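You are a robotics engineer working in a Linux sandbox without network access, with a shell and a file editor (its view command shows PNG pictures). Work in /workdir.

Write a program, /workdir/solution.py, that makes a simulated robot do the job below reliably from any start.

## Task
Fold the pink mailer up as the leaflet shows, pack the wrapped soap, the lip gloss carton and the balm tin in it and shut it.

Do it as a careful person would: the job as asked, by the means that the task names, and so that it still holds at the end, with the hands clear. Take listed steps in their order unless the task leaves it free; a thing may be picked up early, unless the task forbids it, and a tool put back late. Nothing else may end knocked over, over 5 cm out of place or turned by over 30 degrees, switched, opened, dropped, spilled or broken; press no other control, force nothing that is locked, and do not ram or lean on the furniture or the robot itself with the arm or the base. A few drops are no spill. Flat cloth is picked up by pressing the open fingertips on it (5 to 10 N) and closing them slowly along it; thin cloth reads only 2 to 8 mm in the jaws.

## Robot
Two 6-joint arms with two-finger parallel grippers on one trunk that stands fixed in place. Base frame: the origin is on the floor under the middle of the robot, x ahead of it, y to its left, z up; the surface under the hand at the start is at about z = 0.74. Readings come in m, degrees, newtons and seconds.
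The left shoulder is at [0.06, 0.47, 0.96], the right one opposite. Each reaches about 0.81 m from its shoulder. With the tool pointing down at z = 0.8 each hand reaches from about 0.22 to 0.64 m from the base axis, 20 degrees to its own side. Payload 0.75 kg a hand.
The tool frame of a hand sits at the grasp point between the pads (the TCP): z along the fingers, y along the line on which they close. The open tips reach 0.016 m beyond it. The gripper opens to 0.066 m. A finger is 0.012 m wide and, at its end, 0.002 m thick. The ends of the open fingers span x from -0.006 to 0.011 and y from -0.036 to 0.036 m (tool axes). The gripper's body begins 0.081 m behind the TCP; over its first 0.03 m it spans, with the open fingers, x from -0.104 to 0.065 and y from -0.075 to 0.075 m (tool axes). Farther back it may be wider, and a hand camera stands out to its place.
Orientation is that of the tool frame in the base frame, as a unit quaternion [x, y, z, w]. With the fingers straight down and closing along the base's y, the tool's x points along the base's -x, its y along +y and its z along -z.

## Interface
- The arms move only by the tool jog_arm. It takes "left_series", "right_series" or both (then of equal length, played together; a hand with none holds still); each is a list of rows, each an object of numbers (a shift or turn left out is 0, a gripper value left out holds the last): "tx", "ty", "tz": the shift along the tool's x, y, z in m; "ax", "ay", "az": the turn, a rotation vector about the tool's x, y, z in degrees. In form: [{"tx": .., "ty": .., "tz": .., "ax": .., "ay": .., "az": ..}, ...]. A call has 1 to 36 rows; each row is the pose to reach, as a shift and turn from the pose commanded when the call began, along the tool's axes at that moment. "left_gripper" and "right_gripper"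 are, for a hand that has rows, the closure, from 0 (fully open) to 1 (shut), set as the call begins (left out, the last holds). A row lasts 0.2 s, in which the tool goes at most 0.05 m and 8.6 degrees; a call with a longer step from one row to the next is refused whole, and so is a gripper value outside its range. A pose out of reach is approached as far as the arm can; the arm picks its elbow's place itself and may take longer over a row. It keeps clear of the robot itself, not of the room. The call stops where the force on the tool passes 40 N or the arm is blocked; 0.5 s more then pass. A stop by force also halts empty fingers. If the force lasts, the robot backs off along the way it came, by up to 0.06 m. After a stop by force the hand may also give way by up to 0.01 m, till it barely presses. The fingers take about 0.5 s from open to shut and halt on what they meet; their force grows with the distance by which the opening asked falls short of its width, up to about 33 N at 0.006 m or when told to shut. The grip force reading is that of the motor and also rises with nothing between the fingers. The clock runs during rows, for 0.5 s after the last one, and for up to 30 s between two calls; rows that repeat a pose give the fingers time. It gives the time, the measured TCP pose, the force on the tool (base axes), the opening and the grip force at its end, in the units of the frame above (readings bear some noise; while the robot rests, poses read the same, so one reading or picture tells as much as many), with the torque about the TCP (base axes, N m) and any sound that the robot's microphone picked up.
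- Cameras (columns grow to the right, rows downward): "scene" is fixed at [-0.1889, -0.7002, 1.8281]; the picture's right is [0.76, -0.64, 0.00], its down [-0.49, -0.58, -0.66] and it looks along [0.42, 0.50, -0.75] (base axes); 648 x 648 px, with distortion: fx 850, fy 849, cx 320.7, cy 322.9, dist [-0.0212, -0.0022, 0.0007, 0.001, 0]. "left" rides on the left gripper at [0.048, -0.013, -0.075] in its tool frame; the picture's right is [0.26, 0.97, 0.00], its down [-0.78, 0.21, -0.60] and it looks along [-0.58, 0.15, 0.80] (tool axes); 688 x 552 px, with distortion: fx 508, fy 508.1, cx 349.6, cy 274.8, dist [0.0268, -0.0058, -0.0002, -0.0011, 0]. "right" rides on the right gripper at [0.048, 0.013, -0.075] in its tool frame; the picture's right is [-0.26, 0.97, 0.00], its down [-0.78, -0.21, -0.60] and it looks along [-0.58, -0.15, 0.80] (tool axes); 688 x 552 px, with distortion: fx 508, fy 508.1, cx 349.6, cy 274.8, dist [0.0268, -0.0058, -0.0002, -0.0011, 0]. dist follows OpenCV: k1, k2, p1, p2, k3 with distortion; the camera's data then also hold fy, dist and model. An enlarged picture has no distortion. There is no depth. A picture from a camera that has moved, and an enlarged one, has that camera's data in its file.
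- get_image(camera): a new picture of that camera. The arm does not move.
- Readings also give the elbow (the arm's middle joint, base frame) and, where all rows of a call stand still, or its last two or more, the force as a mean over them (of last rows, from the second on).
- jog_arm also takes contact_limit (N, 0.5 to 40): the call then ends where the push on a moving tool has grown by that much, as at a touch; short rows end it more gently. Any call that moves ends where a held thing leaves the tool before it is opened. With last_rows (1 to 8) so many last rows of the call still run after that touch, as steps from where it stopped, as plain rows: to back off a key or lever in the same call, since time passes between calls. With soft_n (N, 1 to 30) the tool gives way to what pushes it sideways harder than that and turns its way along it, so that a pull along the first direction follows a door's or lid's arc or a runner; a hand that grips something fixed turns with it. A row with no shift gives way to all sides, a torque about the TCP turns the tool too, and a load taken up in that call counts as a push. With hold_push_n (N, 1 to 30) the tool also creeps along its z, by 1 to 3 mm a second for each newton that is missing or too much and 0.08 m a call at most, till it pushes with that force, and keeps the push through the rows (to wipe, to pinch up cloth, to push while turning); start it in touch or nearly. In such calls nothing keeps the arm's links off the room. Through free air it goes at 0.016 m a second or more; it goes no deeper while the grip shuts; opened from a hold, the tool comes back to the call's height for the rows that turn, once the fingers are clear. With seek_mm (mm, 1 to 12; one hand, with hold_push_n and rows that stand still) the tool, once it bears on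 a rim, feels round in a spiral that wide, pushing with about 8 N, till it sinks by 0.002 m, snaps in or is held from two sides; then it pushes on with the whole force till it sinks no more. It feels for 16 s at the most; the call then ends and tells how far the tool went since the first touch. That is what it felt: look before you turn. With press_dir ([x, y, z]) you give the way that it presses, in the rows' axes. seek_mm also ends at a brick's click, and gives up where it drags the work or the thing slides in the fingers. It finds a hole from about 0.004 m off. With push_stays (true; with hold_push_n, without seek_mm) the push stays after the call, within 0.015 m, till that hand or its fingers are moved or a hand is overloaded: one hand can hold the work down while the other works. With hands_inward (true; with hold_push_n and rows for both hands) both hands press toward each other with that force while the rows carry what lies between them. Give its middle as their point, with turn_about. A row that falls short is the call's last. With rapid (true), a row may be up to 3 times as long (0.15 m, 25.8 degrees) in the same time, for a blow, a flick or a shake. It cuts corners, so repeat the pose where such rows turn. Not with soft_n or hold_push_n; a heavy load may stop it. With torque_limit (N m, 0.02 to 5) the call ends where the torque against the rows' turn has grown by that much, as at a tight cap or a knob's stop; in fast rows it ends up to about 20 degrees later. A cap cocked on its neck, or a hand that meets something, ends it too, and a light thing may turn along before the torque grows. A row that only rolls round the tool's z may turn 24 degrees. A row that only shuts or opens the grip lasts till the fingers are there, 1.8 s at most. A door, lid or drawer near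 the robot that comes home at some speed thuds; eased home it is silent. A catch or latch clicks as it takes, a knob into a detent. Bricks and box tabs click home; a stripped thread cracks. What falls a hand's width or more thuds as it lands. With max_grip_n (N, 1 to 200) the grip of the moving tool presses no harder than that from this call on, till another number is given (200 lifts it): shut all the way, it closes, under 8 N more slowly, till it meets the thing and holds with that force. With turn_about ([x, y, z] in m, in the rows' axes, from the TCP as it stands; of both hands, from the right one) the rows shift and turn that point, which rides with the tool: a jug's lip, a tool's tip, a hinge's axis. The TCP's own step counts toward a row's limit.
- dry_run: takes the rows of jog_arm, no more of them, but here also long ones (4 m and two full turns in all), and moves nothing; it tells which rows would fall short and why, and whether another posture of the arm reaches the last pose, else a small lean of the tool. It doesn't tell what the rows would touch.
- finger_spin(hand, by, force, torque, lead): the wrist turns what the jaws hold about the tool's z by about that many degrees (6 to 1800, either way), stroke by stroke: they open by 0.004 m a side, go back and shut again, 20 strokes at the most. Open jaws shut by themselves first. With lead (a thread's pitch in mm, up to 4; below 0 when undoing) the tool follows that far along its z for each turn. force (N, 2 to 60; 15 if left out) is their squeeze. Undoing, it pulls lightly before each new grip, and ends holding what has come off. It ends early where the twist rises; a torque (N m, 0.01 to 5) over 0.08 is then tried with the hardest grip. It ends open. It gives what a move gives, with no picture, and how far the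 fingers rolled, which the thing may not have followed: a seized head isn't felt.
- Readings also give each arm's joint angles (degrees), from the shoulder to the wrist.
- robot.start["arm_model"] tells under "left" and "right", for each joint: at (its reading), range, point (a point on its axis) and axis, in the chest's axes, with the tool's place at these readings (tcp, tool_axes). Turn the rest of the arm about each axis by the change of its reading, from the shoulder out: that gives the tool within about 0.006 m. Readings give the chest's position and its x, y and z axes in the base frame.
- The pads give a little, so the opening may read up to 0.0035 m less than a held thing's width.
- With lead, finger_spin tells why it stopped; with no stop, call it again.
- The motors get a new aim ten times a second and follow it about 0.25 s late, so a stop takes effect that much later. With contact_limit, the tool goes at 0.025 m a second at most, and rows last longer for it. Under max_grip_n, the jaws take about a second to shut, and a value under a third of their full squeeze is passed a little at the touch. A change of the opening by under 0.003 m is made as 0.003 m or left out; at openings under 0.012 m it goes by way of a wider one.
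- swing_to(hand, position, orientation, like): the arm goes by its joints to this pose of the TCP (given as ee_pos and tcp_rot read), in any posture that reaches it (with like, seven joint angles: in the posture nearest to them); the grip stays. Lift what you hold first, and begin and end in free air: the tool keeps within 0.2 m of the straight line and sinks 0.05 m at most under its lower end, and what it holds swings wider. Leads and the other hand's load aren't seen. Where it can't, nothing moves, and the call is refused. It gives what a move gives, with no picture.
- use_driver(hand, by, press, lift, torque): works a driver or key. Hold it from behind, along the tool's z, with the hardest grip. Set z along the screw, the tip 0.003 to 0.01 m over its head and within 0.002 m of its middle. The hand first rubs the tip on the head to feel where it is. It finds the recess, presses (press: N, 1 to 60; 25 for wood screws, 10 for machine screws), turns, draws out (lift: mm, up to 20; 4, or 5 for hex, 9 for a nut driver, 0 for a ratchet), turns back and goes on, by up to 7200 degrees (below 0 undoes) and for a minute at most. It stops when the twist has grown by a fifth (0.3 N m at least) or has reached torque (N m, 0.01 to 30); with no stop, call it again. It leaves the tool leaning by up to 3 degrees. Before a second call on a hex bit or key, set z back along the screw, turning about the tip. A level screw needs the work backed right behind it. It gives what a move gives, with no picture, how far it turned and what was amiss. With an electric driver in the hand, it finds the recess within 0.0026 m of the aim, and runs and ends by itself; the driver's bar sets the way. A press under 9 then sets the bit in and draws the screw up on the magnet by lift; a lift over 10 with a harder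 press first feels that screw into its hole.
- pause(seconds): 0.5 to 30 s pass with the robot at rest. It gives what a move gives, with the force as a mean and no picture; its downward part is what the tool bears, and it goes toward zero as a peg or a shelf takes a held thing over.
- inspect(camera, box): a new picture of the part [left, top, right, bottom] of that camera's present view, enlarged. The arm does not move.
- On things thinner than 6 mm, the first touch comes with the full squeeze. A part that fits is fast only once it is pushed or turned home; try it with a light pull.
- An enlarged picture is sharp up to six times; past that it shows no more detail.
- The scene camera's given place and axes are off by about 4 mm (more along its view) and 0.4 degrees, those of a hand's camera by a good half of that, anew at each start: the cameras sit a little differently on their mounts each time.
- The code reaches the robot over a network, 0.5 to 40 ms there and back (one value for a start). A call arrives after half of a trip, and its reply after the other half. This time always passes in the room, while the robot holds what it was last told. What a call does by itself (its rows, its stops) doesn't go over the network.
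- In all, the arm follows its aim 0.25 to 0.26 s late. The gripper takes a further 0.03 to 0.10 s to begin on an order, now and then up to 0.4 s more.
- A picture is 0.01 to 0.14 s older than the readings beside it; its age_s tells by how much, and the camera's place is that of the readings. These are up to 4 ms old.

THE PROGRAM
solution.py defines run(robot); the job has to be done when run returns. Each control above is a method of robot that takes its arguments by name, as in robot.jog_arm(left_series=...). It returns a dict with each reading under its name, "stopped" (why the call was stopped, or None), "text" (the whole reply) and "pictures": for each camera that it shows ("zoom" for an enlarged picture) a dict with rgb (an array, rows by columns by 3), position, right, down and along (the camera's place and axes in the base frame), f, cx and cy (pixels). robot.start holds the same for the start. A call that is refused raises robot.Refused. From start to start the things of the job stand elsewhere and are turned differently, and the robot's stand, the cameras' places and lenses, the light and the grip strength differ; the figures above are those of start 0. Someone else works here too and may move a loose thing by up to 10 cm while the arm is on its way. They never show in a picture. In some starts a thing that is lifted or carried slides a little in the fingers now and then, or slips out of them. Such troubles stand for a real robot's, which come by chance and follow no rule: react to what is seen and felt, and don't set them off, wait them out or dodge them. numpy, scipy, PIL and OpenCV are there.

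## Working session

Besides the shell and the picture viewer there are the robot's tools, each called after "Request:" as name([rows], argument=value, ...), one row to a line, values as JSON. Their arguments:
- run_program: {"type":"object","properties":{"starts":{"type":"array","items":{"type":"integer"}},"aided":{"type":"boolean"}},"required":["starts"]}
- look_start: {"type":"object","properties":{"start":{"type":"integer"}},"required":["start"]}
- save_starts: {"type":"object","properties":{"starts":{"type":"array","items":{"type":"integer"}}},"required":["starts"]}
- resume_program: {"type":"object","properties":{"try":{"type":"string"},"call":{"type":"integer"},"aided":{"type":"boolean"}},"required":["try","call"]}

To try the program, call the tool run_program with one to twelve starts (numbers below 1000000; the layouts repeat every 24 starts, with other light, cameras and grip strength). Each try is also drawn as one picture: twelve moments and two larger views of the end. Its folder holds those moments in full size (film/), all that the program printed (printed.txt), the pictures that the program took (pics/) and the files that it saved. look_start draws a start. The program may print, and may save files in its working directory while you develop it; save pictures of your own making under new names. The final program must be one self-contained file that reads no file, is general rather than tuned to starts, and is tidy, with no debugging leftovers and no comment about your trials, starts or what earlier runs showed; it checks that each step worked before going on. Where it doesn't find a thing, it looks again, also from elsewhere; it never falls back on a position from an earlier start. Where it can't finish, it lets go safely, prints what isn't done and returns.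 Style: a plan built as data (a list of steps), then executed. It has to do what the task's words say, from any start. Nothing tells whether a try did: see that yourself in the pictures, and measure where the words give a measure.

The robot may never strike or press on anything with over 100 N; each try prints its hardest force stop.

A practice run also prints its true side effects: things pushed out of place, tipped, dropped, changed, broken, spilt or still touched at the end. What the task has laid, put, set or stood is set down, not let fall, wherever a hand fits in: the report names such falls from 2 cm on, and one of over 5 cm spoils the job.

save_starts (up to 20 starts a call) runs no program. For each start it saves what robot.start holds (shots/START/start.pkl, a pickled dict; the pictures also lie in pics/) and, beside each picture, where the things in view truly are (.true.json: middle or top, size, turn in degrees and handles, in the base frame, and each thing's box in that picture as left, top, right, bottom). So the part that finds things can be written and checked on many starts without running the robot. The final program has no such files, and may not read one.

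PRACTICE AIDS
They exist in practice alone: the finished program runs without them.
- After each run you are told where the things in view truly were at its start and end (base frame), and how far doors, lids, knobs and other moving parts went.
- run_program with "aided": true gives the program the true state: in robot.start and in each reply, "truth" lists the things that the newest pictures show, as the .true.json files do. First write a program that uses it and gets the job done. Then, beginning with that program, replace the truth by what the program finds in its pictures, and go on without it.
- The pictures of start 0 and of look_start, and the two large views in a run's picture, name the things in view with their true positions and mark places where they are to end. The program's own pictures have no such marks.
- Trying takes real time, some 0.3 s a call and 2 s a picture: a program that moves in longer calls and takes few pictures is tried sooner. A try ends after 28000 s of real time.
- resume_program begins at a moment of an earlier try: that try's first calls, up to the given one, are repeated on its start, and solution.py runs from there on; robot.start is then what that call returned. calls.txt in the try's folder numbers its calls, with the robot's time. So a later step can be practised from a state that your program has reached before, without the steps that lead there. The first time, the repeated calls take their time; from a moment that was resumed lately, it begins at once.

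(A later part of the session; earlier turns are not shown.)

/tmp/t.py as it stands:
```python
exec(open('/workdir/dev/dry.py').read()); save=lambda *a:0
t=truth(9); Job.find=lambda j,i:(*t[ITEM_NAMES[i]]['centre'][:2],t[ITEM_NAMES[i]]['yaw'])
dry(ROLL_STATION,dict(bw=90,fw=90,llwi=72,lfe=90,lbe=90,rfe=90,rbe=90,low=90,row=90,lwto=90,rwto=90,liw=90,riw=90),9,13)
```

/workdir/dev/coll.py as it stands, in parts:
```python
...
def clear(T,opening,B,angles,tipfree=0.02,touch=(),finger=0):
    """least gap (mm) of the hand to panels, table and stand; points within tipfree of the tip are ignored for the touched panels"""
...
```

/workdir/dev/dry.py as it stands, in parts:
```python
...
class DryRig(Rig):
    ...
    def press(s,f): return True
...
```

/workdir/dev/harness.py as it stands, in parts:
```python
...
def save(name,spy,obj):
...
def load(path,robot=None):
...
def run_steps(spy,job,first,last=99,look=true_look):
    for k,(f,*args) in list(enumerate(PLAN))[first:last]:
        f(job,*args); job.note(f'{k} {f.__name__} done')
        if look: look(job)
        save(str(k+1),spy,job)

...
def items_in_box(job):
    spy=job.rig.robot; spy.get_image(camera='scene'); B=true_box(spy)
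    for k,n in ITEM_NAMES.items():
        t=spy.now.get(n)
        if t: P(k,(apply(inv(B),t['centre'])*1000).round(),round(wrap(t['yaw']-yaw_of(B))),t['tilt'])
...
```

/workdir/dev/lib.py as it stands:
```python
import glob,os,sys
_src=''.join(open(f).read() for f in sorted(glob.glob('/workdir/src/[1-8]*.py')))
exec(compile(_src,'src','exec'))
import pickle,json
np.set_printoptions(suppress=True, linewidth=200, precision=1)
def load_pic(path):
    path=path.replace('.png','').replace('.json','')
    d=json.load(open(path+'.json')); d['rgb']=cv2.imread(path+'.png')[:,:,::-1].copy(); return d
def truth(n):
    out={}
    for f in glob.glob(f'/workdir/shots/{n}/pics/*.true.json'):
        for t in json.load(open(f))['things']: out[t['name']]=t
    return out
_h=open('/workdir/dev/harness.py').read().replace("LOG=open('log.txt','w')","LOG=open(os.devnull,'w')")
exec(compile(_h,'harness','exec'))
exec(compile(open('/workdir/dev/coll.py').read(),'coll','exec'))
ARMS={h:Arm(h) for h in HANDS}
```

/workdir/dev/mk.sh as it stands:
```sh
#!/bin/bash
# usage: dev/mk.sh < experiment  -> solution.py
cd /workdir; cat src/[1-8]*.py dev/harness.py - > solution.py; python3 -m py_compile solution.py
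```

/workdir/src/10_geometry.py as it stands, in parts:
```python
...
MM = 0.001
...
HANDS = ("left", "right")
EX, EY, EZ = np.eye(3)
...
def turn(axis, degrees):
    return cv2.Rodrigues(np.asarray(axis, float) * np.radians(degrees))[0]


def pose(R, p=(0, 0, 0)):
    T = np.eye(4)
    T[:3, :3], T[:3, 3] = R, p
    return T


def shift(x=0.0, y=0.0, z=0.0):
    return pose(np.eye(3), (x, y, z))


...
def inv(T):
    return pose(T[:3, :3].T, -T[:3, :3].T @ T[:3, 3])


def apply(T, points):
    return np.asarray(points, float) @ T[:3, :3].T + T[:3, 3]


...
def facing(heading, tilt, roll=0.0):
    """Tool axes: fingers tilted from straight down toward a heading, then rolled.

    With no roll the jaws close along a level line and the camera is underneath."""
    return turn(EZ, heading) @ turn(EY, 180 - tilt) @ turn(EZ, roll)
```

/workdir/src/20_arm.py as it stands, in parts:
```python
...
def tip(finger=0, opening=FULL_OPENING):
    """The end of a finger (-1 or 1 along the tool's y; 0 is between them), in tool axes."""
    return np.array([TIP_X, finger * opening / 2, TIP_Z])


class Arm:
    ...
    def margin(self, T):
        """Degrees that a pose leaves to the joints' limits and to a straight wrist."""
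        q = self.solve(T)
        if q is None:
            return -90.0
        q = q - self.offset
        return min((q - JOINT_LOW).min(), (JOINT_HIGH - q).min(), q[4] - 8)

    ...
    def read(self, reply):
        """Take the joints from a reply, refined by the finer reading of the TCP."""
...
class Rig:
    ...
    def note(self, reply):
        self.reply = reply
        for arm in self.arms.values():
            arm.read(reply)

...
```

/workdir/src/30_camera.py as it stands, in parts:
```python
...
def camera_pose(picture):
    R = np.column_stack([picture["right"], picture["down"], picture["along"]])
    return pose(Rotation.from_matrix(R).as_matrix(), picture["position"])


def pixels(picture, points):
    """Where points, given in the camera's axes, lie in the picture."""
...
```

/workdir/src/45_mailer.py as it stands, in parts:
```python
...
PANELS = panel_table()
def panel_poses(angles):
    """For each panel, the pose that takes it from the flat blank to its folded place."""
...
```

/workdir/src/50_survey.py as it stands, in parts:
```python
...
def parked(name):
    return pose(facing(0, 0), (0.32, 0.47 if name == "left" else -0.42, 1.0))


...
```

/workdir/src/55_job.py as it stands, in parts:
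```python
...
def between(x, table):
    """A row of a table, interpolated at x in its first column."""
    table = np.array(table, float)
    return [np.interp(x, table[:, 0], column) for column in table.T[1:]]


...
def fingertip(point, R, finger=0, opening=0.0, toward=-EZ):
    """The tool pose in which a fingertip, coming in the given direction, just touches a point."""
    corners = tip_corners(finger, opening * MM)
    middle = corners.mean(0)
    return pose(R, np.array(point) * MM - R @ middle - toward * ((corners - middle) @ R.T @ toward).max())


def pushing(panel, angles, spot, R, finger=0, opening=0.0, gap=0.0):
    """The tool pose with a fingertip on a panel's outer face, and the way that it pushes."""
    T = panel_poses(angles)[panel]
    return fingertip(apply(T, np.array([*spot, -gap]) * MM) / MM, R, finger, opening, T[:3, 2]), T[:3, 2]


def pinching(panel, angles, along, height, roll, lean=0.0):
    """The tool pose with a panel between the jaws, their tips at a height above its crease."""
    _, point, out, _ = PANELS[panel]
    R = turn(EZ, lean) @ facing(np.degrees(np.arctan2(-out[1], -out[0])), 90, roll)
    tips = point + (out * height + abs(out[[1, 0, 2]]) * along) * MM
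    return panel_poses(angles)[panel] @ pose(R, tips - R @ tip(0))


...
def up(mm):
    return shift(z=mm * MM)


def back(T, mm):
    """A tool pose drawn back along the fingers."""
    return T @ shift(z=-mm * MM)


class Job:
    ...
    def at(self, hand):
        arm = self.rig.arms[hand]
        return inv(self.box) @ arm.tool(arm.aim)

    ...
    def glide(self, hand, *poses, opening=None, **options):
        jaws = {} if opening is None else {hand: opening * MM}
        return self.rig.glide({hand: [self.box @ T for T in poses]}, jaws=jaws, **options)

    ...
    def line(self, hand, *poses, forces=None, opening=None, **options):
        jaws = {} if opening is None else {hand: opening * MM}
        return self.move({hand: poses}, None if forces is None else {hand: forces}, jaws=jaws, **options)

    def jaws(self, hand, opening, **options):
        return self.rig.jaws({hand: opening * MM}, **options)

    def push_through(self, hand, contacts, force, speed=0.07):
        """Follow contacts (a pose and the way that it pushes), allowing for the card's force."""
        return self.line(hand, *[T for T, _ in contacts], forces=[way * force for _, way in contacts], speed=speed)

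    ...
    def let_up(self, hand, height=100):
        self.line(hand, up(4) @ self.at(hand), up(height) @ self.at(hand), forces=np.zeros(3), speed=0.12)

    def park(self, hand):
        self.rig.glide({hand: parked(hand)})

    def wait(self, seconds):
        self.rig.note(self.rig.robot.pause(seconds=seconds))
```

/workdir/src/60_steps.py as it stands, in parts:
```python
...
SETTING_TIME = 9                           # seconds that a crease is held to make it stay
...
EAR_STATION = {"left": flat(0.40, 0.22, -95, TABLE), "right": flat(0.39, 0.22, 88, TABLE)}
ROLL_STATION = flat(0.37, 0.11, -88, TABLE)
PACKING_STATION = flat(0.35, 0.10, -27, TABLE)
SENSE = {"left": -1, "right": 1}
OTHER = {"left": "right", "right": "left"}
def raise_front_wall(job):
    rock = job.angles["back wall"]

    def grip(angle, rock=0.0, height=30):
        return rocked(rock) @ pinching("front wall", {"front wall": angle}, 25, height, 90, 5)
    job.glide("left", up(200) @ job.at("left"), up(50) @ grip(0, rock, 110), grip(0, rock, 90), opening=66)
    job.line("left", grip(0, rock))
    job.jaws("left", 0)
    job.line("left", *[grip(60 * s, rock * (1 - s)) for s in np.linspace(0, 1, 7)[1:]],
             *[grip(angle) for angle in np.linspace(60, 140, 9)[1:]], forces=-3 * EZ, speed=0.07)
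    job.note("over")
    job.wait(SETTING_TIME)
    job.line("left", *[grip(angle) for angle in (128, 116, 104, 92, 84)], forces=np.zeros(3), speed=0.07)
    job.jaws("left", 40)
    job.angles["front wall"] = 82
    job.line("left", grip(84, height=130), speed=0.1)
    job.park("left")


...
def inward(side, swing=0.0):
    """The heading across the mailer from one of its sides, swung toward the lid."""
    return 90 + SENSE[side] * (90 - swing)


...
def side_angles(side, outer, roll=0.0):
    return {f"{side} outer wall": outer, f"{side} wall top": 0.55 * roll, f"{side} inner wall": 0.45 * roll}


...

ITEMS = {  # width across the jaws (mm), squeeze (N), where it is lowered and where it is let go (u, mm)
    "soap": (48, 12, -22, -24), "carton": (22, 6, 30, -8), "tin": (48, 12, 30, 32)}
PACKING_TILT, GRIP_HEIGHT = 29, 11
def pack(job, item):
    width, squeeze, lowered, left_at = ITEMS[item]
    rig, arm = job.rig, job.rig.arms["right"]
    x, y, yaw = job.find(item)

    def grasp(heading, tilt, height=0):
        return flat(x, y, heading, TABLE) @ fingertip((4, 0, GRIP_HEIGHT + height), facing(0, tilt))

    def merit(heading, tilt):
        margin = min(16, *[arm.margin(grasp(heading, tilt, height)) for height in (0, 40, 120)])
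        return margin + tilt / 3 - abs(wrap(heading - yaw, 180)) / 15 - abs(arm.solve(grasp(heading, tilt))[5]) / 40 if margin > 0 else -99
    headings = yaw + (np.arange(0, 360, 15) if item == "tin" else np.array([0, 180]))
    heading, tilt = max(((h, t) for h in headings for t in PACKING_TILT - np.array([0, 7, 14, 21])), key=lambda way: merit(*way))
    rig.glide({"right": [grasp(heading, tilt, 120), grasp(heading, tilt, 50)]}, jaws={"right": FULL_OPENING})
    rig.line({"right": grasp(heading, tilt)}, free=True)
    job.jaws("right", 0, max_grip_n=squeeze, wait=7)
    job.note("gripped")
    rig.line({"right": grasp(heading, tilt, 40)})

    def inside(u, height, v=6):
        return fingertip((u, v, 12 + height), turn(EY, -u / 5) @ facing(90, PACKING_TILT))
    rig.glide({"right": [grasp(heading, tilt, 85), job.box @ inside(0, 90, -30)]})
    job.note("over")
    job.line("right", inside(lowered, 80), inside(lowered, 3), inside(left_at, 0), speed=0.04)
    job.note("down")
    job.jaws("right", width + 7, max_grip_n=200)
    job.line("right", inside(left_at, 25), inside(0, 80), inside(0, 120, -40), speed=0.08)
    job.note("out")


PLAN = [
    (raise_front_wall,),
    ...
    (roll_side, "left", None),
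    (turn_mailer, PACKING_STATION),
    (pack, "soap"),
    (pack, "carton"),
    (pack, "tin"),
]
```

```bash
cd /workdir; python3 - <<'E'
s=open('src/60_steps.py').read()
s=s.replace('''    job.jaws("right", 0, max_grip_n=squeeze, wait=7)
''','''    job.grip("right", squeeze)
''')
s=s.replace('''ITEMS = {''','''def fold_wing(job, side):
    sense, holder, wing = SENSE[side], OTHER[side], f"{side} lid wing"
    grip = pinching("front wall", {"front wall": 90}, -sense * 35, 30, -90 * sense, -22 * sense)

    def contact(angle, gap=0.0):
        swing, = between(angle, [(0, -25), (60, -5), (150, 15)])
        return pushing(wing, {**job.angles, wing: angle}, (sense * 126, 180), facing(inward(side, swing), 72, -90 * sense), gap=gap)
    job.glide(holder, up(100) @ back(grip, 90), back(grip, 90), opening=40)
    job.line(holder, grip)
    job.jaws(holder, 0)
    job.line(holder, grip, forces=-12 * EZ)
    start = contact(-5, 12)[0]
    job.glide(side, up(120) @ back(start, 70), back(start, 60), opening=0)
    job.line(side, start, speed=0.08)
    for angles in ((0, 15, 30), (45, 60), (75, 90), (110, 130, 148)):
        job.push_through(side, [contact(angle) for angle in angles], 5)
        job.note(angles[-1])
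    job.wait(SETTING_TIME)
    job.push_through(side, [contact(angle) for angle in np.linspace(130, 65, 5)], 0)
    job.angles[wing] = 88
    job.line(side, back(job.at(side), 70), speed=0.12)
    job.line(holder, grip, forces=np.zeros(3))
    job.jaws(holder, 30)
    job.line(holder, back(grip, 60), shift(-sense * 0.08, 0, 0.04) @ back(grip, 60), speed=0.12)
    job.park(*HANDS)


ITEMS = {''')
s=s.replace('''    (turn_mailer, PACKING_STATION),
''','''    (fold_wing, "left"),
    (fold_wing, "right"),
    (turn_mailer, PACKING_STATION),
''')
open('src/60_steps.py','w').write(s)
s=open('src/55_job.py').read()
s=s.replace('''    def park(self, hand):
        self.rig.glide({hand: parked(hand)})
''','''    def grip(self, hand, force):
        """Shut the jaws until they stand still, and tell their opening."""
        arm, before = self.rig.arms[hand], np.inf
        while before - arm.opening > MM:
            before = arm.opening
            self.jaws(hand, 0, max_grip_n=force, wait=4)
        return arm.opening / MM

    def park(self, *hands):
        self.rig.glide({hand: parked(hand) for hand in hands})
''')
open('src/55_job.py','w').write(s)
E
sed -i 's/,9,13)/,9,11)/; s/llwi=72/llwi=0/' /tmp/t.py; python3 /tmp/t.py
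```

```text
9 fold_wing left
  fold_wing:214 r n1     f1/fw=5@0
  fold_wing:216 l n28 free margin 11(j6@21)   
  fold_wing:219 l n3     cam/llwi=0@2
  fold_wing:225 r n1     f1/fw=5@0
10 fold_wing right
  fold_wing:212 l n9     rail/llwi=0@4
  fold_wing:214 l n1     f-1/fw=5@0 rail/llwi=0@0
  fold_wing:216 r n28 free margin -3(j6@23)   
  fold_wing:217 r n4  margin 6(j6@3)   
  fold_wing:219 r n3  margin 10(j6@0)   
  fold_wing:219 r n3     cam/rlwi=2@2
  fold_wing:225 l n1     f-1/fw=5@0 rail/llwi=0@0
  fold_wing:227 l n7     rail/llwi=0@0
seconds 67.2
```

```bash
cd /workdir; sed -i 's/facing(inward(side, swing), 72, -90 \* sense)/facing(inward(side, swing), 72, 90 * sense)/; s/{"front wall": 90}, -sense \* 35, 30, -90 \* sense, -22 \* sense)/{"front wall": 90}, -sense * 16, 30, -90 * sense, -24 * sense)/' src/60_steps.py; python3 /tmp/t.py;  sed -i 's/72, 90 \* sense)/72, 45 * sense)/' src/60_steps.py;  python3 /tmp/t.py
```

```text
9 fold_wing left
  fold_wing:214 r n1     f1/fw=4@0
  fold_wing:225 r n1     f-1/fw=4@0
10 fold_wing right
  fold_wing:212 l n9     rail/llwi=0@4
  fold_wing:214 l n1     f-1/fw=4@0 rail/llwi=1@0
  fold_wing:216 r n24 free margin 8(j2@23)   
  fold_wing:217 r n4  margin 6(j2@3)   
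  fold_wing:219 r n3  margin 10(j2@0)   
  fold_wing:225 l n1     f1/fw=4@0 rail/llwi=1@0
  fold_wing:227 l n7     rail/llwi=0@0
seconds 64.4
9 fold_wing left
  fold_wing:214 r n1     f1/fw=4@0
  fold_wing:219 l n3     c1/llwi=0@2
  fold_wing:222 l n5     c1/llwi=4@0
  fold_wing:225 r n1     f-1/fw=4@0
10 fold_wing right
  fold_wing:212 l n9     rail/llwi=0@4
  fold_wing:214 l n1     f-1/fw=4@0 rail/llwi=1@0
  fold_wing:216 r n24 free margin 9(j2@23)   
  fold_wing:217 r n4  margin 7(j2@3)   
  fold_wing:219 r n3  margin 10(j2@0)   
  fold_wing:219 r n3     c-1/rlwi=0@2
  fold_wing:222 r n5     c-1/rlwi=4@0
  fold_wing:225 l n1     f1/fw=4@0 rail/llwi=1@0
  fold_wing:227 l n7     rail/llwi=0@0
seconds 64.4
```

```bash
cd /workdir; sed -i 's/72, 45 \* sense)/66, 90 * sense)/; s/-sense \* 16, 30, -90 \* sense, -24 \* sense)/-sense * 12, 28, -90 * sense, -20 * sense)/; s/\[(0, -25), (60, -5), (150, 15)\]/[(0, -20), (60, -5), (150, 15)]/' src/60_steps.py; python3 /tmp/t.py; dev/mk.sh <<'E'
def run(robot):
    spy,job=load('046_start9/ck_9.pkl',robot); run_steps(spy,job,9,15); job.park('right'); items_in_box(job); save('packed',spy,job)
E
sed -i '/job.note("gripped")/d; /job.note("out")/d' src/60_steps.py
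```

```text
9 fold_wing left
  fold_wing:214 r n1     f-1/fw=4@0
  fold_wing:225 r n1     f-1/fw=4@0
10 fold_wing right
  fold_wing:212 l n9     rail/llwi=0@4
  fold_wing:214 l n1     f1/fw=4@0
  fold_wing:225 l n1     f-1/fw=4@0
  fold_wing:227 l n7     rail/llwi=1@2
seconds 64.0
```

```bash
cd /workdir; python3 - <<'E'
s=open('src/60_steps.py').read()
s=s.replace('''    job.glide(holder, up(100) @ back(grip, 90), back(grip, 90), opening=40)
    job.line(holder, grip)
    job.jaws(holder, 0)
    job.line(holder, grip, forces=-12''','''    job.glide(holder, shift(-sense * 0.05, -0.04, 0.19) @ grip, up(85) @ grip, opening=40)
    job.line(holder, grip)
    job.jaws(holder, 0)
    job.line(holder, grip, forces=-12''')
s=s.replace('''    job.line(holder, back(grip, 60), shift(-sense * 0.08, 0, 0.04) @ back(grip, 60), speed=0.12)
    job.park(*HANDS)''','''    job.line(holder, up(60) @ grip, shift(-sense * 0.05, -0.04, 0.19) @ grip, speed=0.12)
    job.park(*HANDS)''')
open('src/60_steps.py','w').write(s)
E
python3 /tmp/t.py; dev/mk.sh <<'E'
def run(robot):
    spy,job=load('046_start9/ck_9.pkl',robot); run_steps(spy,job,9,15); job.park('right'); items_in_box(job); save('packed',spy,job)
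E
```

```text
9 fold_wing left
  fold_wing:214 r n1     f-1/fw=4@0
  fold_wing:225 r n1     f-1/fw=4@0
10 fold_wing right
  fold_wing:214 l n1     f1/fw=4@0
  fold_wing:225 l n1     f-1/fw=4@0
seconds 67.0
```

Request:
resume_program(try="046_start9", call=276, aided=true)

```text
start 9: the program ran to its end; ended at 829 s after 80 calls; force stops 0; side effects: none; picture: runs/048_start9/film.png
truly, at the start (base frame, m): pink mailer middle [0.357, 0.155, 0.741], turned -78.0 degrees; wrapped soap middle [0.314, -0.269, 0.755], turned 53.0 degrees; pink mailer inside top [0.361, 0.156, 0.743], turned -78.0 degrees; lip gloss carton middle [0.381, -0.32, 0.755], turned 53.0 degrees; balm tin middle [0.445, -0.369, 0.754], turned 53.0 degrees; project board middle [0.381, -0.32, 0.743], turned 53.0 degrees; pink mailer right front ear middle [0.294, 0.023, 0.741], turned to -0.0 degrees (shut 90.0, open 0.0); pink mailer front wall middle [0.269, 0.136, 0.741], turned to 0.0 degrees (shut 90.0, open 0.0); pink mailer right outer wall middle [0.384, 0.033, 0.741], turned to -0.0 degrees (shut 90.0, open 0.0); pink mailer right wall top middle [0.391, -0.001, 0.741], turned to 0.0 degrees (shut 90.0, open 0.0); pink mailer right inner wall middle [0.398, -0.034, 0.741], turned to 0.0 degrees (shut 90.0, open 0.0); pink mailer right back ear middle [0.469, 0.061, 0.741], turned to 0.0 degrees (shut 90.0, open 0.0); pink mailer back wall middle [0.446, 0.174, 0.741], turned to -0.0 degrees (shut 90.0, open 0.0); pink mailer left front ear middle [0.245, 0.25, 0.741], turned to -0.0 degrees (shut 90.0, open 0.0); pink mailer left outer wall middle [0.331, 0.277, 0.741], turned to -0.0 degrees (shut 90.0, open 0.0); pink mailer left wall top middle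 [0.323, 0.312, 0.741], turned to 0.0 degrees (shut 90.0, open 0.0)
truly, at the end (base frame, m): pink mailer middle [0.352, 0.104, 0.741], turned -27.0 degrees; wrapped soap middle [0.307, 0.122, 0.752], turned 62.0 degrees; pink mailer inside top [0.353, 0.107, 0.743], turned -27.0 degrees; lip gloss carton middle [0.346, 0.1, 0.752], turned 61.0 degrees; balm tin middle [0.38, 0.089, 0.76], turned 55.0 degrees; project board middle [0.381, -0.32, 0.743], turned 53.0 degrees; pink mailer tuck flap middle [0.381, 0.161, 0.947], turned to 0.1 degrees (shut 90.0, open 0.0); pink mailer left lid wing middle [0.294, 0.176, 0.863], turned to 84.9 degrees (shut 90.0, open 0.0); pink mailer lid middle [0.38, 0.159, 0.862], turned to -1.2 degrees (shut 90.0, open 0.0); pink mailer left wall top middle [0.271, 0.145, 0.805], turned to 85.5 degrees (shut 90.0, open 0.0); pink mailer back wall middle [0.379, 0.157, 0.773], turned to 89.4 degrees (shut 90.0, open 0.0); pink mailer left outer wall middle [0.269, 0.147, 0.773], turned to 89.6 degrees (shut 90.0, open 0.0); pink mailer left inner wall middle [0.275, 0.143, 0.774], turned to 93.8 degrees (shut 90.0, open 0.0); pink mailer right lid wing middle [0.443, 0.1, 0.863], turned to 86.6 degrees (shut 90.0, open 0.0)
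truly, parts that move: pink mailer right front ear turns from 90 (shut) to 0 (open) degrees: -0 at the start, -0 to -0 on the way, -0 at the end; pink mailer front wall turns from 90 (shut) to 0 (open) degrees: 0 at the start, 0 to 91.2 on the way, 89.9 at the end; pink mailer right outer wall turns from 90 (shut) to 0 (open) degrees: -0 at the start, -0 to 89.6 on the way, 89.6 at the end; pink mailer right wall top turns from 90 (shut) to 0 (open) degrees: 0 at the start, 0 to 93.7 on the way, 93.7 at the end; pink mailer right inner wall turns from 90 (shut) to 0 (open) degrees: 0 at the start, 0 to 0 on the way, 0 at the end; pink mailer right back ear turns from 90 (shut) to 0 (open) degrees: 0 at the start, 0 to 0 on the way, 0 at the end; pink mailer back wall turns from 90 (shut) to 0 (open) degrees: -0 at the start, -0 to 91.2 on the way, 89.4 at the end; pink mailer left front ear turns from 90 (shut) to 0 (open) degrees: -0 at the start, -0 to -0 on the way, -0 at the end
#283 30 l:m[ 5 -6 -1] op0 r:m[ 4 -2 -4] op2 box(0,-3,-0,z1,t0) bw=89 fw=90 liw=94 llwi=72 low=90 lwto=86 rlwi=-1 row=90 rwto=94
#284 60 l:m[ 4 -5  0] op0 r:m[ 4 -2 -4] op2 box(0,-3,-0,z1,t0) 
#285 90 l:m[ 4 -3  1] op0 r:m[ 4 -2 -4] op2 box(0,-3,-0,z1,t0) llwi=94
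#286 148 l:m[-0  2  1] op0 r:m[ 4 -2 -4] op2 box(0,-3,-0,z0,t0) l=-3 llwi=149
#293 9 fold_wing done l:m[-1  1 -0] op0 r:m[ 2 -2 -1] op30 box(0,-3,-0,z0,t0) l=-2 llwi=85
CK 10 294
#301 30 l:m[ 0 -2 -1] op2 r:m[-3 -6  3] op0 box(-0,-3,-0,z2,t2) bw=91 l=9 rlwi=14
#302 60 l:m[ 0 -3 -1] op2 r:m[-1 -3  4] op0 box(-0,-3,-0,z3,t2) l=12 rlwi=38
#303 90 l:m[-0 -2 -1] op2 r:m[-1 -5  2] op0 box(-0,-3,-0,z1,t1) l=2 rlwi=90
#304 148 l:m[-0 -2 -1] op2 r:m[ 5  2 -0] op0 box(-0,-3,-0,z0,t0) bw=88 l=-4 rlwi=144
#311 10 fold_wing done l:m[ 0  1 -0] op30 r:m[ 2 -2 -2] op0 box(-0,-3,-0,z0,t0) l=-2
CK 11 312
#319 11 turn_mailer done l:m[ 1  1 -1] op40 r:m[-2 -4 -1] op0 box(2,-0,-1,z0,t0) lbe=90 rlwi=87
CK 12 320
#327 over l:m[-0  0 -1] op40 r:m[-0 -3 -1] op47 box(-0,0,0,z0,t0) 
#328 down l:m[-0  0 -1] op40 r:m[-0 -2  2] op48 box(-0,0,0,z0,t0) 
#330 12 pack done l:m[-0  0 -1] op40 r:m[-1 -2  1] op54 box(-0,0,0,z0,t0) 
CK 13 331
#339 over l:m[-0  1 -0] op40 r:m[ 1 -3 -1] op21 box(0,-0,0,z0,t0) 
#340 down l:m[-0  1  0] op40 r:m[3 0 4] op21 box(-2,-0,0,z0,t0) 
#342 13 pack done l:m[-0  1  0] op40 r:m[ 0 -1  1] op29 box(-3,0,0,z0,t0) 
CK 14 343
#350 over l:m[-1  1  0] op40 r:m[-1 -1  1] op46 box(0,0,0,z0,t0) 
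#351 down l:m[-1  0  1] op40 r:m[-1  4 13] op47 box(0,0,0,z0,t0) 
#353 14 pack done l:m[-1  0  1] op40 r:m[ 1 -2  0] op55 box(0,0,0,z0,t0) 
CK 15 354
soap [-49.  -4.  12.] 89 0
carton [-4. -6. 12.] 88 0
tin [31. -1. 20.] 82 24
CK packed 356
```

```bash
cd /workdir; cat > /tmp/a.py <<'E'
exec(open('/workdir/dev/lib.py').read())
A={n:0.0 for n in PANELS if n!='floor'}
for s in HANDS: A.update(side_angles(s,90,180)); A.update({f'{s} front ear':90,f'{s} back ear':90,f'{s} lid wing':86})
A.update({'front wall':90,'back wall':90})
B=PACKING_STATION; L=ARMS['left']
for roll in (90,-90):
  for lean in (30,45,60):
    out=[]
    for th in (0,40,80,100,115,125):
        a={**A,'tuck flap':th}; T=B@pinching('tuck flap',a,-30,30,roll,lean); c=clear(T,0.003,B,a,tipfree=0.055,touch=('tuck flap',))
        out.append(f"{L.margin(T):.0f}/{c[0]:.0f}{c[1] if c[0]<5 else ''}")
    print(roll,lean,*out)
def straddle(phi,th,roll,reach=26):
    a={**A,'lid':phi,'tuck flap':th}; P_=panel_poses(a)
    p=apply(P_['lid'],(0,(237-reach)*MM,0)); q=apply(P_['tuck flap'],(0,(237+reach)*MM,0))
    R=facing(90,phi+th/2-90,roll)
    return pose(R,(p+q)/2-R@tip(0)),np.linalg.norm(p-q),a
for h in HANDS:
 for roll in (90,-90):
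  out=[]
  for phi,th in ((0,75),(0,110),(30,115),(58,115),(70,105),(80,95)):
    T,op,a=straddle(phi,th,roll); T=B@T; c=clear(T,op,B,a,touch=('tuck flap','lid'))
    out.append(f"{ARMS[h].margin(T):.0f}/{op*1000:.0f}/{c[0]:.0f}{c[1] if c[0]<5 else ''}")
  print(h,roll,*out)
E
python3 /tmp/a.py
```

```text
90 30 21/17 37/17 23/16 13/7 5/-27motor/stand 0/-25motor/stand
90 45 18/13 52/13 33/8 22/0f1/llwi 15/-25motor/stand 10/-34motor/stand
90 60 22/11 43/11 40/2f1/llwi 31/0f1/llwi 24/-11motor/stand 19/-32motor/stand
-90 30 32/17 49/17 23/17 13/11 5/-24motor/stand 0/-21motor/stand
-90 45 18/13 55/13 33/8 22/0c-1/llwi 15/-26motor/stand 10/-34motor/stand
-90 60 21/11 44/11 40/3f-1/llwi 31/0f-1/llwi 24/-13motor/stand 19/-34motor/stand
left 90 43/43/17 46/32/13 41/30/13 24/30/13 17/34/13 11/37/0f-1/fw
left -90 12/43/17 -4/32/13 5/30/13 23/30/13 18/34/13 12/37/0f1/fw
right 90 -90/43/17 -90/32/13 -90/30/13 27/30/13 19/34/13 7/37/0f-1/fw
right -90 -90/43/17 -90/32/13 -90/30/13 27/30/13 19/34/13 7/37/0f1/fw
```

```bash
cd /workdir; python3 - <<'E'
s=open('src/60_steps.py').read()
s=s.replace('''PLAN = [''','''def crease_tuck(job):
    def grip(angle, height=28):
        return pinching("tuck flap", {**job.angles, "lid": -2, "tuck flap": angle}, -25, height, -90, 30)
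    job.glide("left", up(40) @ back(grip(0), 60), back(grip(0), 50), opening=40)
    job.line("left", grip(0))
    job.jaws("left", 0)
    job.line("left", grip(0), forces=-7 * EZ)
    for angles in ((15, 30), (45, 60), (75, 90), (104,)):
        job.line("left", *[grip(angle) for angle in angles], speed=0.07)
        job.note(angles[-1])
    job.wait(SETTING_TIME)
    job.line("left", *[grip(angle) for angle in (90, 78, 66)], forces=np.zeros(3), speed=0.07)
    job.jaws("left", 30)
    job.line("left", back(grip(66), 60), up(90) @ back(grip(66), 60), speed=0.1)
    job.angles["tuck flap"] = 62


def shut_lid(job):
    def astride(lid, tuck, reach=32):
        poses = panel_poses({**job.angles, "lid": lid, "tuck flap": tuck})
        ends = apply(poses["lid"], (0, (237 - reach) * MM, 0)), apply(poses["tuck flap"], (0, (237 + reach) * MM, 0))
        R = facing(90, lid + tuck / 2 - 90, 90)
        return pose(R, np.mean(ends, 0) - R @ tip(0)), np.linalg.norm(ends[0] - ends[1]) / MM
    lid, tuck = job.angles["lid"], job.angles["tuck flap"]
    T, opening = astride(lid, tuck)
    job.glide("left", up(120) @ back(T, 40), back(T, 40), opening=opening)
    job.line("left", T)
    job.note("on")
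    for lid, tuck in ((2, 78), (6, 92), (12, 105), (20, 118), (35, 118), (48, 118), (58, 118), (68, 116)):
        T, opening = astride(lid, tuck)
        job.line("left", T, opening=opening - 3, forces=-4 * EZ, speed=0.03)
        job.note((lid, tuck))
        if lid in (20, 68):
            save(f"lid{lid}", job.rig.robot, job)


PLAN = [''')
s=s.replace('''    (pack, "tin"),
''','''    (pack, "tin"),
    (crease_tuck,),
    (shut_lid,),
''')
s=s.replace('"carton": (22, 6, 30, -8), "tin": (48, 12, 30, 32)','"carton": (22, 6, 30, -11), "tin": (48, 12, 42, 40)').replace("turn(EY, -u / 5)","turn(EY, -u / 3.6)")
s=s.replace('''    job.line("right", inside(left_at, 25), inside(0, 80), inside(0, 120, -40), speed=0.08)
''','''    job.line("right", inside(left_at, 25), inside(left_at / 2, 80), inside(0, 120, -40), speed=0.08)
    job.park("right")
''')
s=s.replace('''    job.note("over")
    job.line("right", inside(lowered''','''    job.line("right", inside(lowered''')
s=s.replace('''    for angles in ((0, 15, 30), (45, 60), (75, 90), (110, 130, 148)):
        job.push_through(side, [contact(angle) for angle in angles], 5)
        job.note(angles[-1])
''','''    job.push_through(side, [contact(angle) for angle in np.linspace(0, 150, 11)], 5)
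''')
open('src/60_steps.py','w').write(s)
E
sed -i 's/,9,11)/,14,17)/; s/llwi=0/llwi=86,rlwi=86/; s/ROLL_STATION/PACKING_STATION/' /tmp/t.py; python3 /tmp/t.py | grep -v board; dev/mk.sh <<'E'
def run(robot):
    spy,job=load('048_start9/ck_13.pkl',robot); run_steps(spy,job,13,15);  items_in_box(job); run_steps(spy,job,15); spy.get_image(camera='left')
E
```

```text
14 pack tin
  pack:255 r n18     cam/fw=4@17 block/l=5@13 block/tuf=5@7
  pack:258 r n10     block/tuf=5@3 block/l=5@1 c-1/rlwi=4@1
15 crease_tuck
  crease_tuck:268 l n1     f-1/tuf=3@0
  crease_tuck:270 l n4     f1/tuf=3@1
  crease_tuck:270 l n2     motor/stand=7@1
16 shut_lid
  shut_lid:292 l n3     f-1/tuf=5@2
  shut_lid:292 l n4     f1/l=5@3 f1/tuf=0@3 f-1/tuf=0@1
  shut_lid:292 l n5     f1/tuf=0@0 f1/l=6@0
  shut_lid:292 l n4     c1/tuf=0@1
seconds 63.800000000000004
```

Request:
resume_program(try="048_start9", call=331, aided=true)

```text
start 9: the program ran to its end; ended at 880 s after 53 calls; force stops 0; side effects: gift lid is still touched; gift flap is still touched; picture: runs/049_start9/film.png
truly, at the start (base frame, m): pink mailer middle [0.357, 0.155, 0.741], turned -78.0 degrees; wrapped soap middle [0.314, -0.269, 0.755], turned 53.0 degrees; pink mailer inside top [0.361, 0.156, 0.743], turned -78.0 degrees; lip gloss carton middle [0.381, -0.32, 0.755], turned 53.0 degrees; balm tin middle [0.445, -0.369, 0.754], turned 53.0 degrees; project board middle [0.381, -0.32, 0.743], turned 53.0 degrees; pink mailer right front ear middle [0.294, 0.023, 0.741], turned to -0.0 degrees (shut 90.0, open 0.0); pink mailer front wall middle [0.269, 0.136, 0.741], turned to 0.0 degrees (shut 90.0, open 0.0); pink mailer right outer wall middle [0.384, 0.033, 0.741], turned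 to -0.0 degrees (shut 90.0, open 0.0); pink mailer right wall top middle [0.391, -0.001, 0.741], turned to 0.0 degrees (shut 90.0, open 0.0); pink mailer right inner wall middle [0.398, -0.034, 0.741], turned to 0.0 degrees (shut 90.0, open 0.0); pink mailer right back ear middle [0.469, 0.061, 0.741], turned to 0.0 degrees (shut 90.0, open 0.0); pink mailer back wall middle [0.446, 0.174, 0.741], turned to -0.0 degrees (shut 90.0, open 0.0); pink mailer left front ear middle [0.245, 0.25, 0.741], turned to -0.0 degrees (shut 90.0, open 0.0); pink mailer left outer wall middle [0.331, 0.277, 0.741], turned to -0.0 degrees (shut 90.0, open 0.0); pink mailer left wall top middle [0.323, 0.312, 0.741], turned to 0.0 degrees (shut 90.0, open 0.0)
truly, at the end (base frame, m): pink mailer middle [0.354, 0.11, 0.741], turned -27.0 degrees; lip gloss carton middle [0.344, 0.113, 0.752], turned 62.0 degrees; balm tin middle [0.389, 0.085, 0.751], turned 47.0 degrees; pink mailer tuck flap middle [0.332, 0.068, 0.816], turned to 116.4 degrees (shut 90.0, open 0.0); pink mailer lid middle [0.355, 0.113, 0.824], turned to 68.9 degrees (shut 90.0, open 0.0); pink mailer front wall middle [0.327, 0.057, 0.773], turned to 89.9 degrees (shut 90.0, open 0.0); pink mailer right lid wing middle [0.425, 0.067, 0.802], turned to 88.6 degrees (shut 90.0, open 0.0); pink mailer left lid wing middle [0.278, 0.143, 0.802], turned to 88.6 degrees (shut 90.0, open 0.0); pink mailer right wall top middle [0.434, 0.068, 0.804], turned to 93.7 degrees (shut 90.0, open 0.0); pink mailer left wall top middle [0.274, 0.151, 0.805], turned to 85.5 degrees (shut 90.0, open 0.0); pink mailer right front ear middle [0.419, 0.039, 0.772], turned to 89.5 degrees (shut 90.0, open 0.0); pink mailer right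 inner wall middle [0.43, 0.07, 0.773], turned to 85.7 degrees (shut 90.0, open 0.0); pink mailer left inner wall middle [0.277, 0.15, 0.774], turned to 93.8 degrees (shut 90.0, open 0.0); pink mailer right outer wall middle [0.437, 0.067, 0.773], turned to 89.6 degrees (shut 90.0, open 0.0); pink mailer left outer wall middle [0.271, 0.153, 0.773], turned to 89.6 degrees (shut 90.0, open 0.0); project board middle [0.381, -0.32, 0.743], turned 53.0 degrees
truly, parts that move: pink mailer right front ear turns from 90 (shut) to 0 (open) degrees: -0 at the start, -0 to 89.5 on the way, 89.5 at the end; pink mailer front wall turns from 90 (shut) to 0 (open) degrees: 0 at the start, 0 to 91.2 on the way, 89.9 at the end; pink mailer right outer wall turns from 90 (shut) to 0 (open) degrees: -0 at the start, -0 to 89.6 on the way, 89.6 at the end; pink mailer right wall top turns from 90 (shut) to 0 (open) degrees: 0 at the start, 0 to 93.7 on the way, 93.7 at the end; pink mailer right inner wall turns from 90 (shut) to 0 (open) degrees: 0 at the start, 0 to 85.7 on the way, 85.7 at the end; pink mailer right back ear turns from 90 (shut) to 0 (open) degrees: 0 at the start, 0 to 0 on the way, 0 at the end; pink mailer back wall turns from 90 (shut) to 0 (open) degrees: -0 at the start, -0 to 91.2 on the way, 91.2 at the end; pink mailer left front ear turns from 90 (shut) to 0 (open) degrees: -0 at the start, -0 to -0 on the way, -0 at the end
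#340 down l:m[-0  1  0] op40 r:m[4 2 5] op21 box(-2,-0,0,z0,t0) bw=89 fw=90 l=-1 llwi=85 rlwi=87 row=90 rwto=94
#343 13 pack done l:m[-0  1  0] op40 r:m[ 0 -2 -0] op29 box(-3,0,0,z0,t0) 
CK 14 344
#352 down l:m[-0  0  1] op40 r:m[ 1 -1  1] op46 box(-0,0,0,z0,t0) liw=94 low=90 lwto=86
#355 14 pack done l:m[-1  0  1] op40 r:m[-1 -2 -1] op55 box(-0,0,0,z0,t0) 
CK 15 356
soap [-48.  -8.  12.] 93 0
carton [-11.  -1.  12.] 90 0
tin [41. -4. 11.] 74 0
#362 30 l:m[-1 -2  0] op2 r:m[-3 -3 -0] op55 box(-0,0,0,z1,t0) l=0 tuf=25
#363 60 l:m[-0 -1  2] op2 r:m[-3 -3 -0] op55 box(-0,3,-1,z1,t1) tuf=56
#364 90 l:m[-0 -2  1] op2 r:m[-3 -3 -0] op55 box(-0,3,-1,z1,t0) tuf=88
#365 104 l:m[-0 -2  1] op2 r:m[-3 -3 -0] op55 box(-0,3,-1,z1,t0) tuf=102
#369 15 crease_tuck done l:m[ 0  1 -1] op30 r:m[-3 -4  0] op55 box(0,3,0,z0,t0) l=-0 tuf=60
CK 16 370
#372 on l:m[ 0  1 -0] op57 r:m[-3 -4  1] op55 box(-0,0,0,z0,t0) 
#373 (2, 78) l:m[1 1 0] op49 r:m[-3 -4  1] op55 box(-0,0,0,z0,t0) l=4 tuf=75
#374 (6, 92) l:m[ 1 -0  2] op44 r:m[-3 -4  1] op55 box(-0,0,0,z0,t0) l=7 tuf=88
#375 (12, 105) l:m[ 2 -0  5] op39 r:m[-3 -4  1] op55 box(-0,0,0,z0,t0) l=12 tuf=99
STOP 376 stopped in row 4 (left hand): the held thing left the tool; the commanded pose is now the 
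#378 (20, 118) l:m[ 0 -0  0] op32 r:m[-0 -0  0] op55 box(-0,0,0,z0,t0) l=15 tuf=113
CK lid20 378
#379 (35, 118) l:m[ 1 -3  4] op31 r:m[0 0 1] op55 box(-0,0,0,z0,t0) l=34 llwi=86 tuf=118
#380 (48, 118) l:m[-0 -2  2] op32 r:m[0 0 1] op55 box(-1,2,0,z0,t0) l=48 llwi=88 rlwi=88
#381 (58, 118) l:m[-1 -2  0] op32 r:m[0 0 1] op55 box(-2,4,0,z0,t0) l=59 tuf=118
#382 (68, 116) l:m[-1 -2  0] op32 r:m[0 0 1] op55 box(-2,4,0,z0,t0) l=69 tuf=116
CK lid68 382
#382 16 shut_lid done l:m[-1 -2  0] op32 r:m[0 0 1] op55 box(-2,4,0,z0,t0) 
CK 17 383
```

```bash
cd /workdir; dev/mk.sh <<'E'
def run(robot):
    spy,job=load('049_start9/ck_lid68.pkl',robot)
    def on_lid(lid,tilt,opening,v=205):
        R=facing(90,tilt,90)
        return pushing("lid",{**job.angles,"lid":lid},(0,v),R,int(np.sign(R[1,1])),opening)
    for lid,tilt,op in ((70,28,44),(73,15,58),(78,5,66),(84,0,66),(90,0,66)):
        T,way=on_lid(lid,tilt,op)
        job.line('left',T,opening=op,forces=way*5,speed=0.04); job.note(lid)
    for f in (10,18):
        job.rig.press({'left':f}); job.note(f)
    job.let_up('left',60); job.note('up'); job.wait(5); spy.get_image(camera='scene'); job.note('waited'); save('shut',spy,job)
    R=facing(90,0,90); job.hold_down
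    job.line('left',fingertip((0,-48,110),R),opening=0,speed=0.1); job.line('left',fingertip((0,-48,64),R),speed=0.03); job.note('touch')
    for f in (10,18,28):
        job.rig.press({'left':f}); job.note(f)
    job.wait(9); job.let_up('left',60); job.park('left'); job.wait(10); spy.get_image(camera='scene'); job.note('waited')
    p=spy.get_image(camera='scene')['pictures']['scene']; c=pixels(p,apply(inv(camera_pose(p))@job.box,(0,0,0.04)))
    spy.inspect(camera='scene',box=[int(c[0]-80),int(c[1]-80),int(c[0]+80),int(c[1]+80)])
E
```

```text
(no output)
```

Request:
resume_program(try="049_start9", call=382, aided=true)

```text
start 9: the program ran to its end; ended at 929 s after 22 calls; force stops 0; side effects: none; picture: runs/050_start9/film.png
truly, at the start (base frame, m): pink mailer middle [0.357, 0.155, 0.741], turned -78.0 degrees; wrapped soap middle [0.314, -0.269, 0.755], turned 53.0 degrees; pink mailer inside top [0.361, 0.156, 0.743], turned -78.0 degrees; lip gloss carton middle [0.381, -0.32, 0.755], turned 53.0 degrees; balm tin middle [0.445, -0.369, 0.754], turned 53.0 degrees; project board middle [0.381, -0.32, 0.743], turned 53.0 degrees; pink mailer right front ear middle [0.294, 0.023, 0.741], turned to -0.0 degrees (shut 90.0, open 0.0); pink mailer front wall middle [0.269, 0.136, 0.741], turned to 0.0 degrees (shut 90.0, open 0.0); pink mailer right outer wall middle [0.384, 0.033, 0.741], turned to -0.0 degrees (shut 90.0, open 0.0); pink mailer right wall top middle [0.391, -0.001, 0.741], turned to 0.0 degrees (shut 90.0, open 0.0); pink mailer right inner wall middle [0.398, -0.034, 0.741], turned to 0.0 degrees (shut 90.0, open 0.0); pink mailer right back ear middle [0.469, 0.061, 0.741], turned to 0.0 degrees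 (shut 90.0, open 0.0); pink mailer back wall middle [0.446, 0.174, 0.741], turned to -0.0 degrees (shut 90.0, open 0.0); pink mailer left front ear middle [0.245, 0.25, 0.741], turned to -0.0 degrees (shut 90.0, open 0.0); pink mailer left outer wall middle [0.331, 0.277, 0.741], turned to -0.0 degrees (shut 90.0, open 0.0); pink mailer left wall top middle [0.323, 0.312, 0.741], turned to 0.0 degrees (shut 90.0, open 0.0)
truly, at the end (base frame, m): pink mailer middle [0.353, 0.104, 0.741], turned -28.0 degrees; project board middle [0.381, -0.32, 0.743], turned 53.0 degrees; pink mailer left wall top middle [0.273, 0.146, 0.805], turned to 85.5 degrees (shut 90.0, open 0.0); pink mailer back wall middle [0.38, 0.155, 0.773], turned to 91.1 degrees (shut 90.0, open 0.0); pink mailer left lid wing middle [0.281, 0.143, 0.779], turned to 89.1 degrees (shut 90.0, open 0.0); pink mailer left outer wall middle [0.27, 0.148, 0.773], turned to 89.6 degrees (shut 90.0, open 0.0); pink mailer left inner wall middle [0.277, 0.145, 0.774], turned to 93.8 degrees (shut 90.0, open 0.0); pink mailer lid middle [0.353, 0.104, 0.802], turned to 91.2 degrees (shut 90.0, open 0.0); pink mailer left front ear middle [0.258, 0.117, 0.772], turned to 89.5 degrees (shut 90.0, open 0.0)
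truly, parts that move: pink mailer right front ear turns from 90 (shut) to 0 (open) degrees: -0 at the start, -0 to 89.5 on the way, 89.5 at the end; pink mailer front wall turns from 90 (shut) to 0 (open) degrees: 0 at the start, 0 to 89.9 on the way, 89.2 at the end; pink mailer right outer wall turns from 90 (shut) to 0 (open) degrees: -0 at the start, -0 to 89.6 on the way, 89.6 at the end; pink mailer right wall top turns from 90 (shut) to 0 (open) degrees: 0 at the start, 0 to 93.7 on the way, 93.7 at the end; pink mailer right inner wall turns from 90 (shut) to 0 (open) degrees: 0 at the start, 0 to 85.7 on the way, 85.7 at the end; pink mailer right back ear turns from 90 (shut) to 0 (open) degrees: 0 at the start, 0 to 0 on the way, 0 at the end; pink mailer back wall turns from 90 (shut) to 0 (open) degrees: -0 at the start, -0 to 91.2 on the way, 91.1 at the end; pink mailer left front ear turns from 90 (shut) to 0 (open) degrees: -0 at the start, -0 to 89.5 on the way, 89.5 at the end
#383 70 l:m[-0 -2  1] op45 r:m[1 0 1] op55 box(-2,3,-1,z0,t0) bw=91 fw=90 l=69 liw=94 llwi=89 lwto=86 riw=86 rlwi=89 row=90 rwto=94 tuf=104
#384 73 l:m[-1 -1 -0] op58 r:m[1 0 1] op55 box(-1,-1,-1,z0,t0) l=72 low=90 tuf=103
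#385 78 l:m[-1  0 -1] op66 r:m[1 0 1] op55 box(0,-3,-1,z0,t0) l=77 tuf=100
#386 84 l:m[-1  0 -0] op66 r:m[1 0 1] op55 box(0,-3,-1,z0,t0) l=83 tuf=96
#387 90 l:m[-0  0 -1] op66 r:m[1 0 2] op55 box(0,-3,-1,z0,t0) l=90 tuf=90
#388 10 l:m[-1  0 -1] op66 r:m[1 0 2] op55 box(0,-3,-1,z0,t0) l=91 tuf=88
#389 18 l:m[-1  0 -0] op66 r:m[1 0 2] op55 box(0,-3,-1,z0,t0) 
#390 up l:m[ 1 -0 -0] op66 r:m[1 1 2] op55 box(0,-3,-1,z0,t0) 
#392 waited l:m[ 1 -1  4] op66 r:m[1 1 2] op55 box(0,-3,-1,z0,t0) rfe=90
CK shut 392
#394 touch l:m[ 0 -1  0] op0 r:m[1 1 2] op55 box(0,-3,-1,z0,t0) 
#395 10 l:m[-0  0 -1] op0 r:m[1 1 2] op55 box(0,-3,-1,z0,t0) 
#396 18 l:m[-0  0 -0] op0 r:m[1 1 2] op55 box(0,-3,-1,z0,t0) 
#397 28 l:m[-0  0 -0] op0 r:m[1 1 2] op55 box(0,-3,-1,z0,t0) 
#402 waited l:m[-1 -0 -1] op0 r:m[1 1 1] op55 box(-0,-2,-1,z0,t0)
```

```bash
cd /workdir
ls runs/050_start9/pics; cat runs/050_start9/pics/*zoom*.json | head -c 600
```

```text
460_scene.json
460_scene.png
470_scene.json
470_scene.png
471_scene.json
471_scene.png
472_zoom.json
472_zoom.png
{"position": [0.0354, -0.8003, 1.8178], "right": [0.8954, -0.4453, 0.0], "down": [-0.344, -0.6918, -0.6348], "along": [0.2827, 0.5684, -0.7727], "f": 3274.8, "cx": 606.0, "cy": 501.9, "age_s": 0.02}
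```

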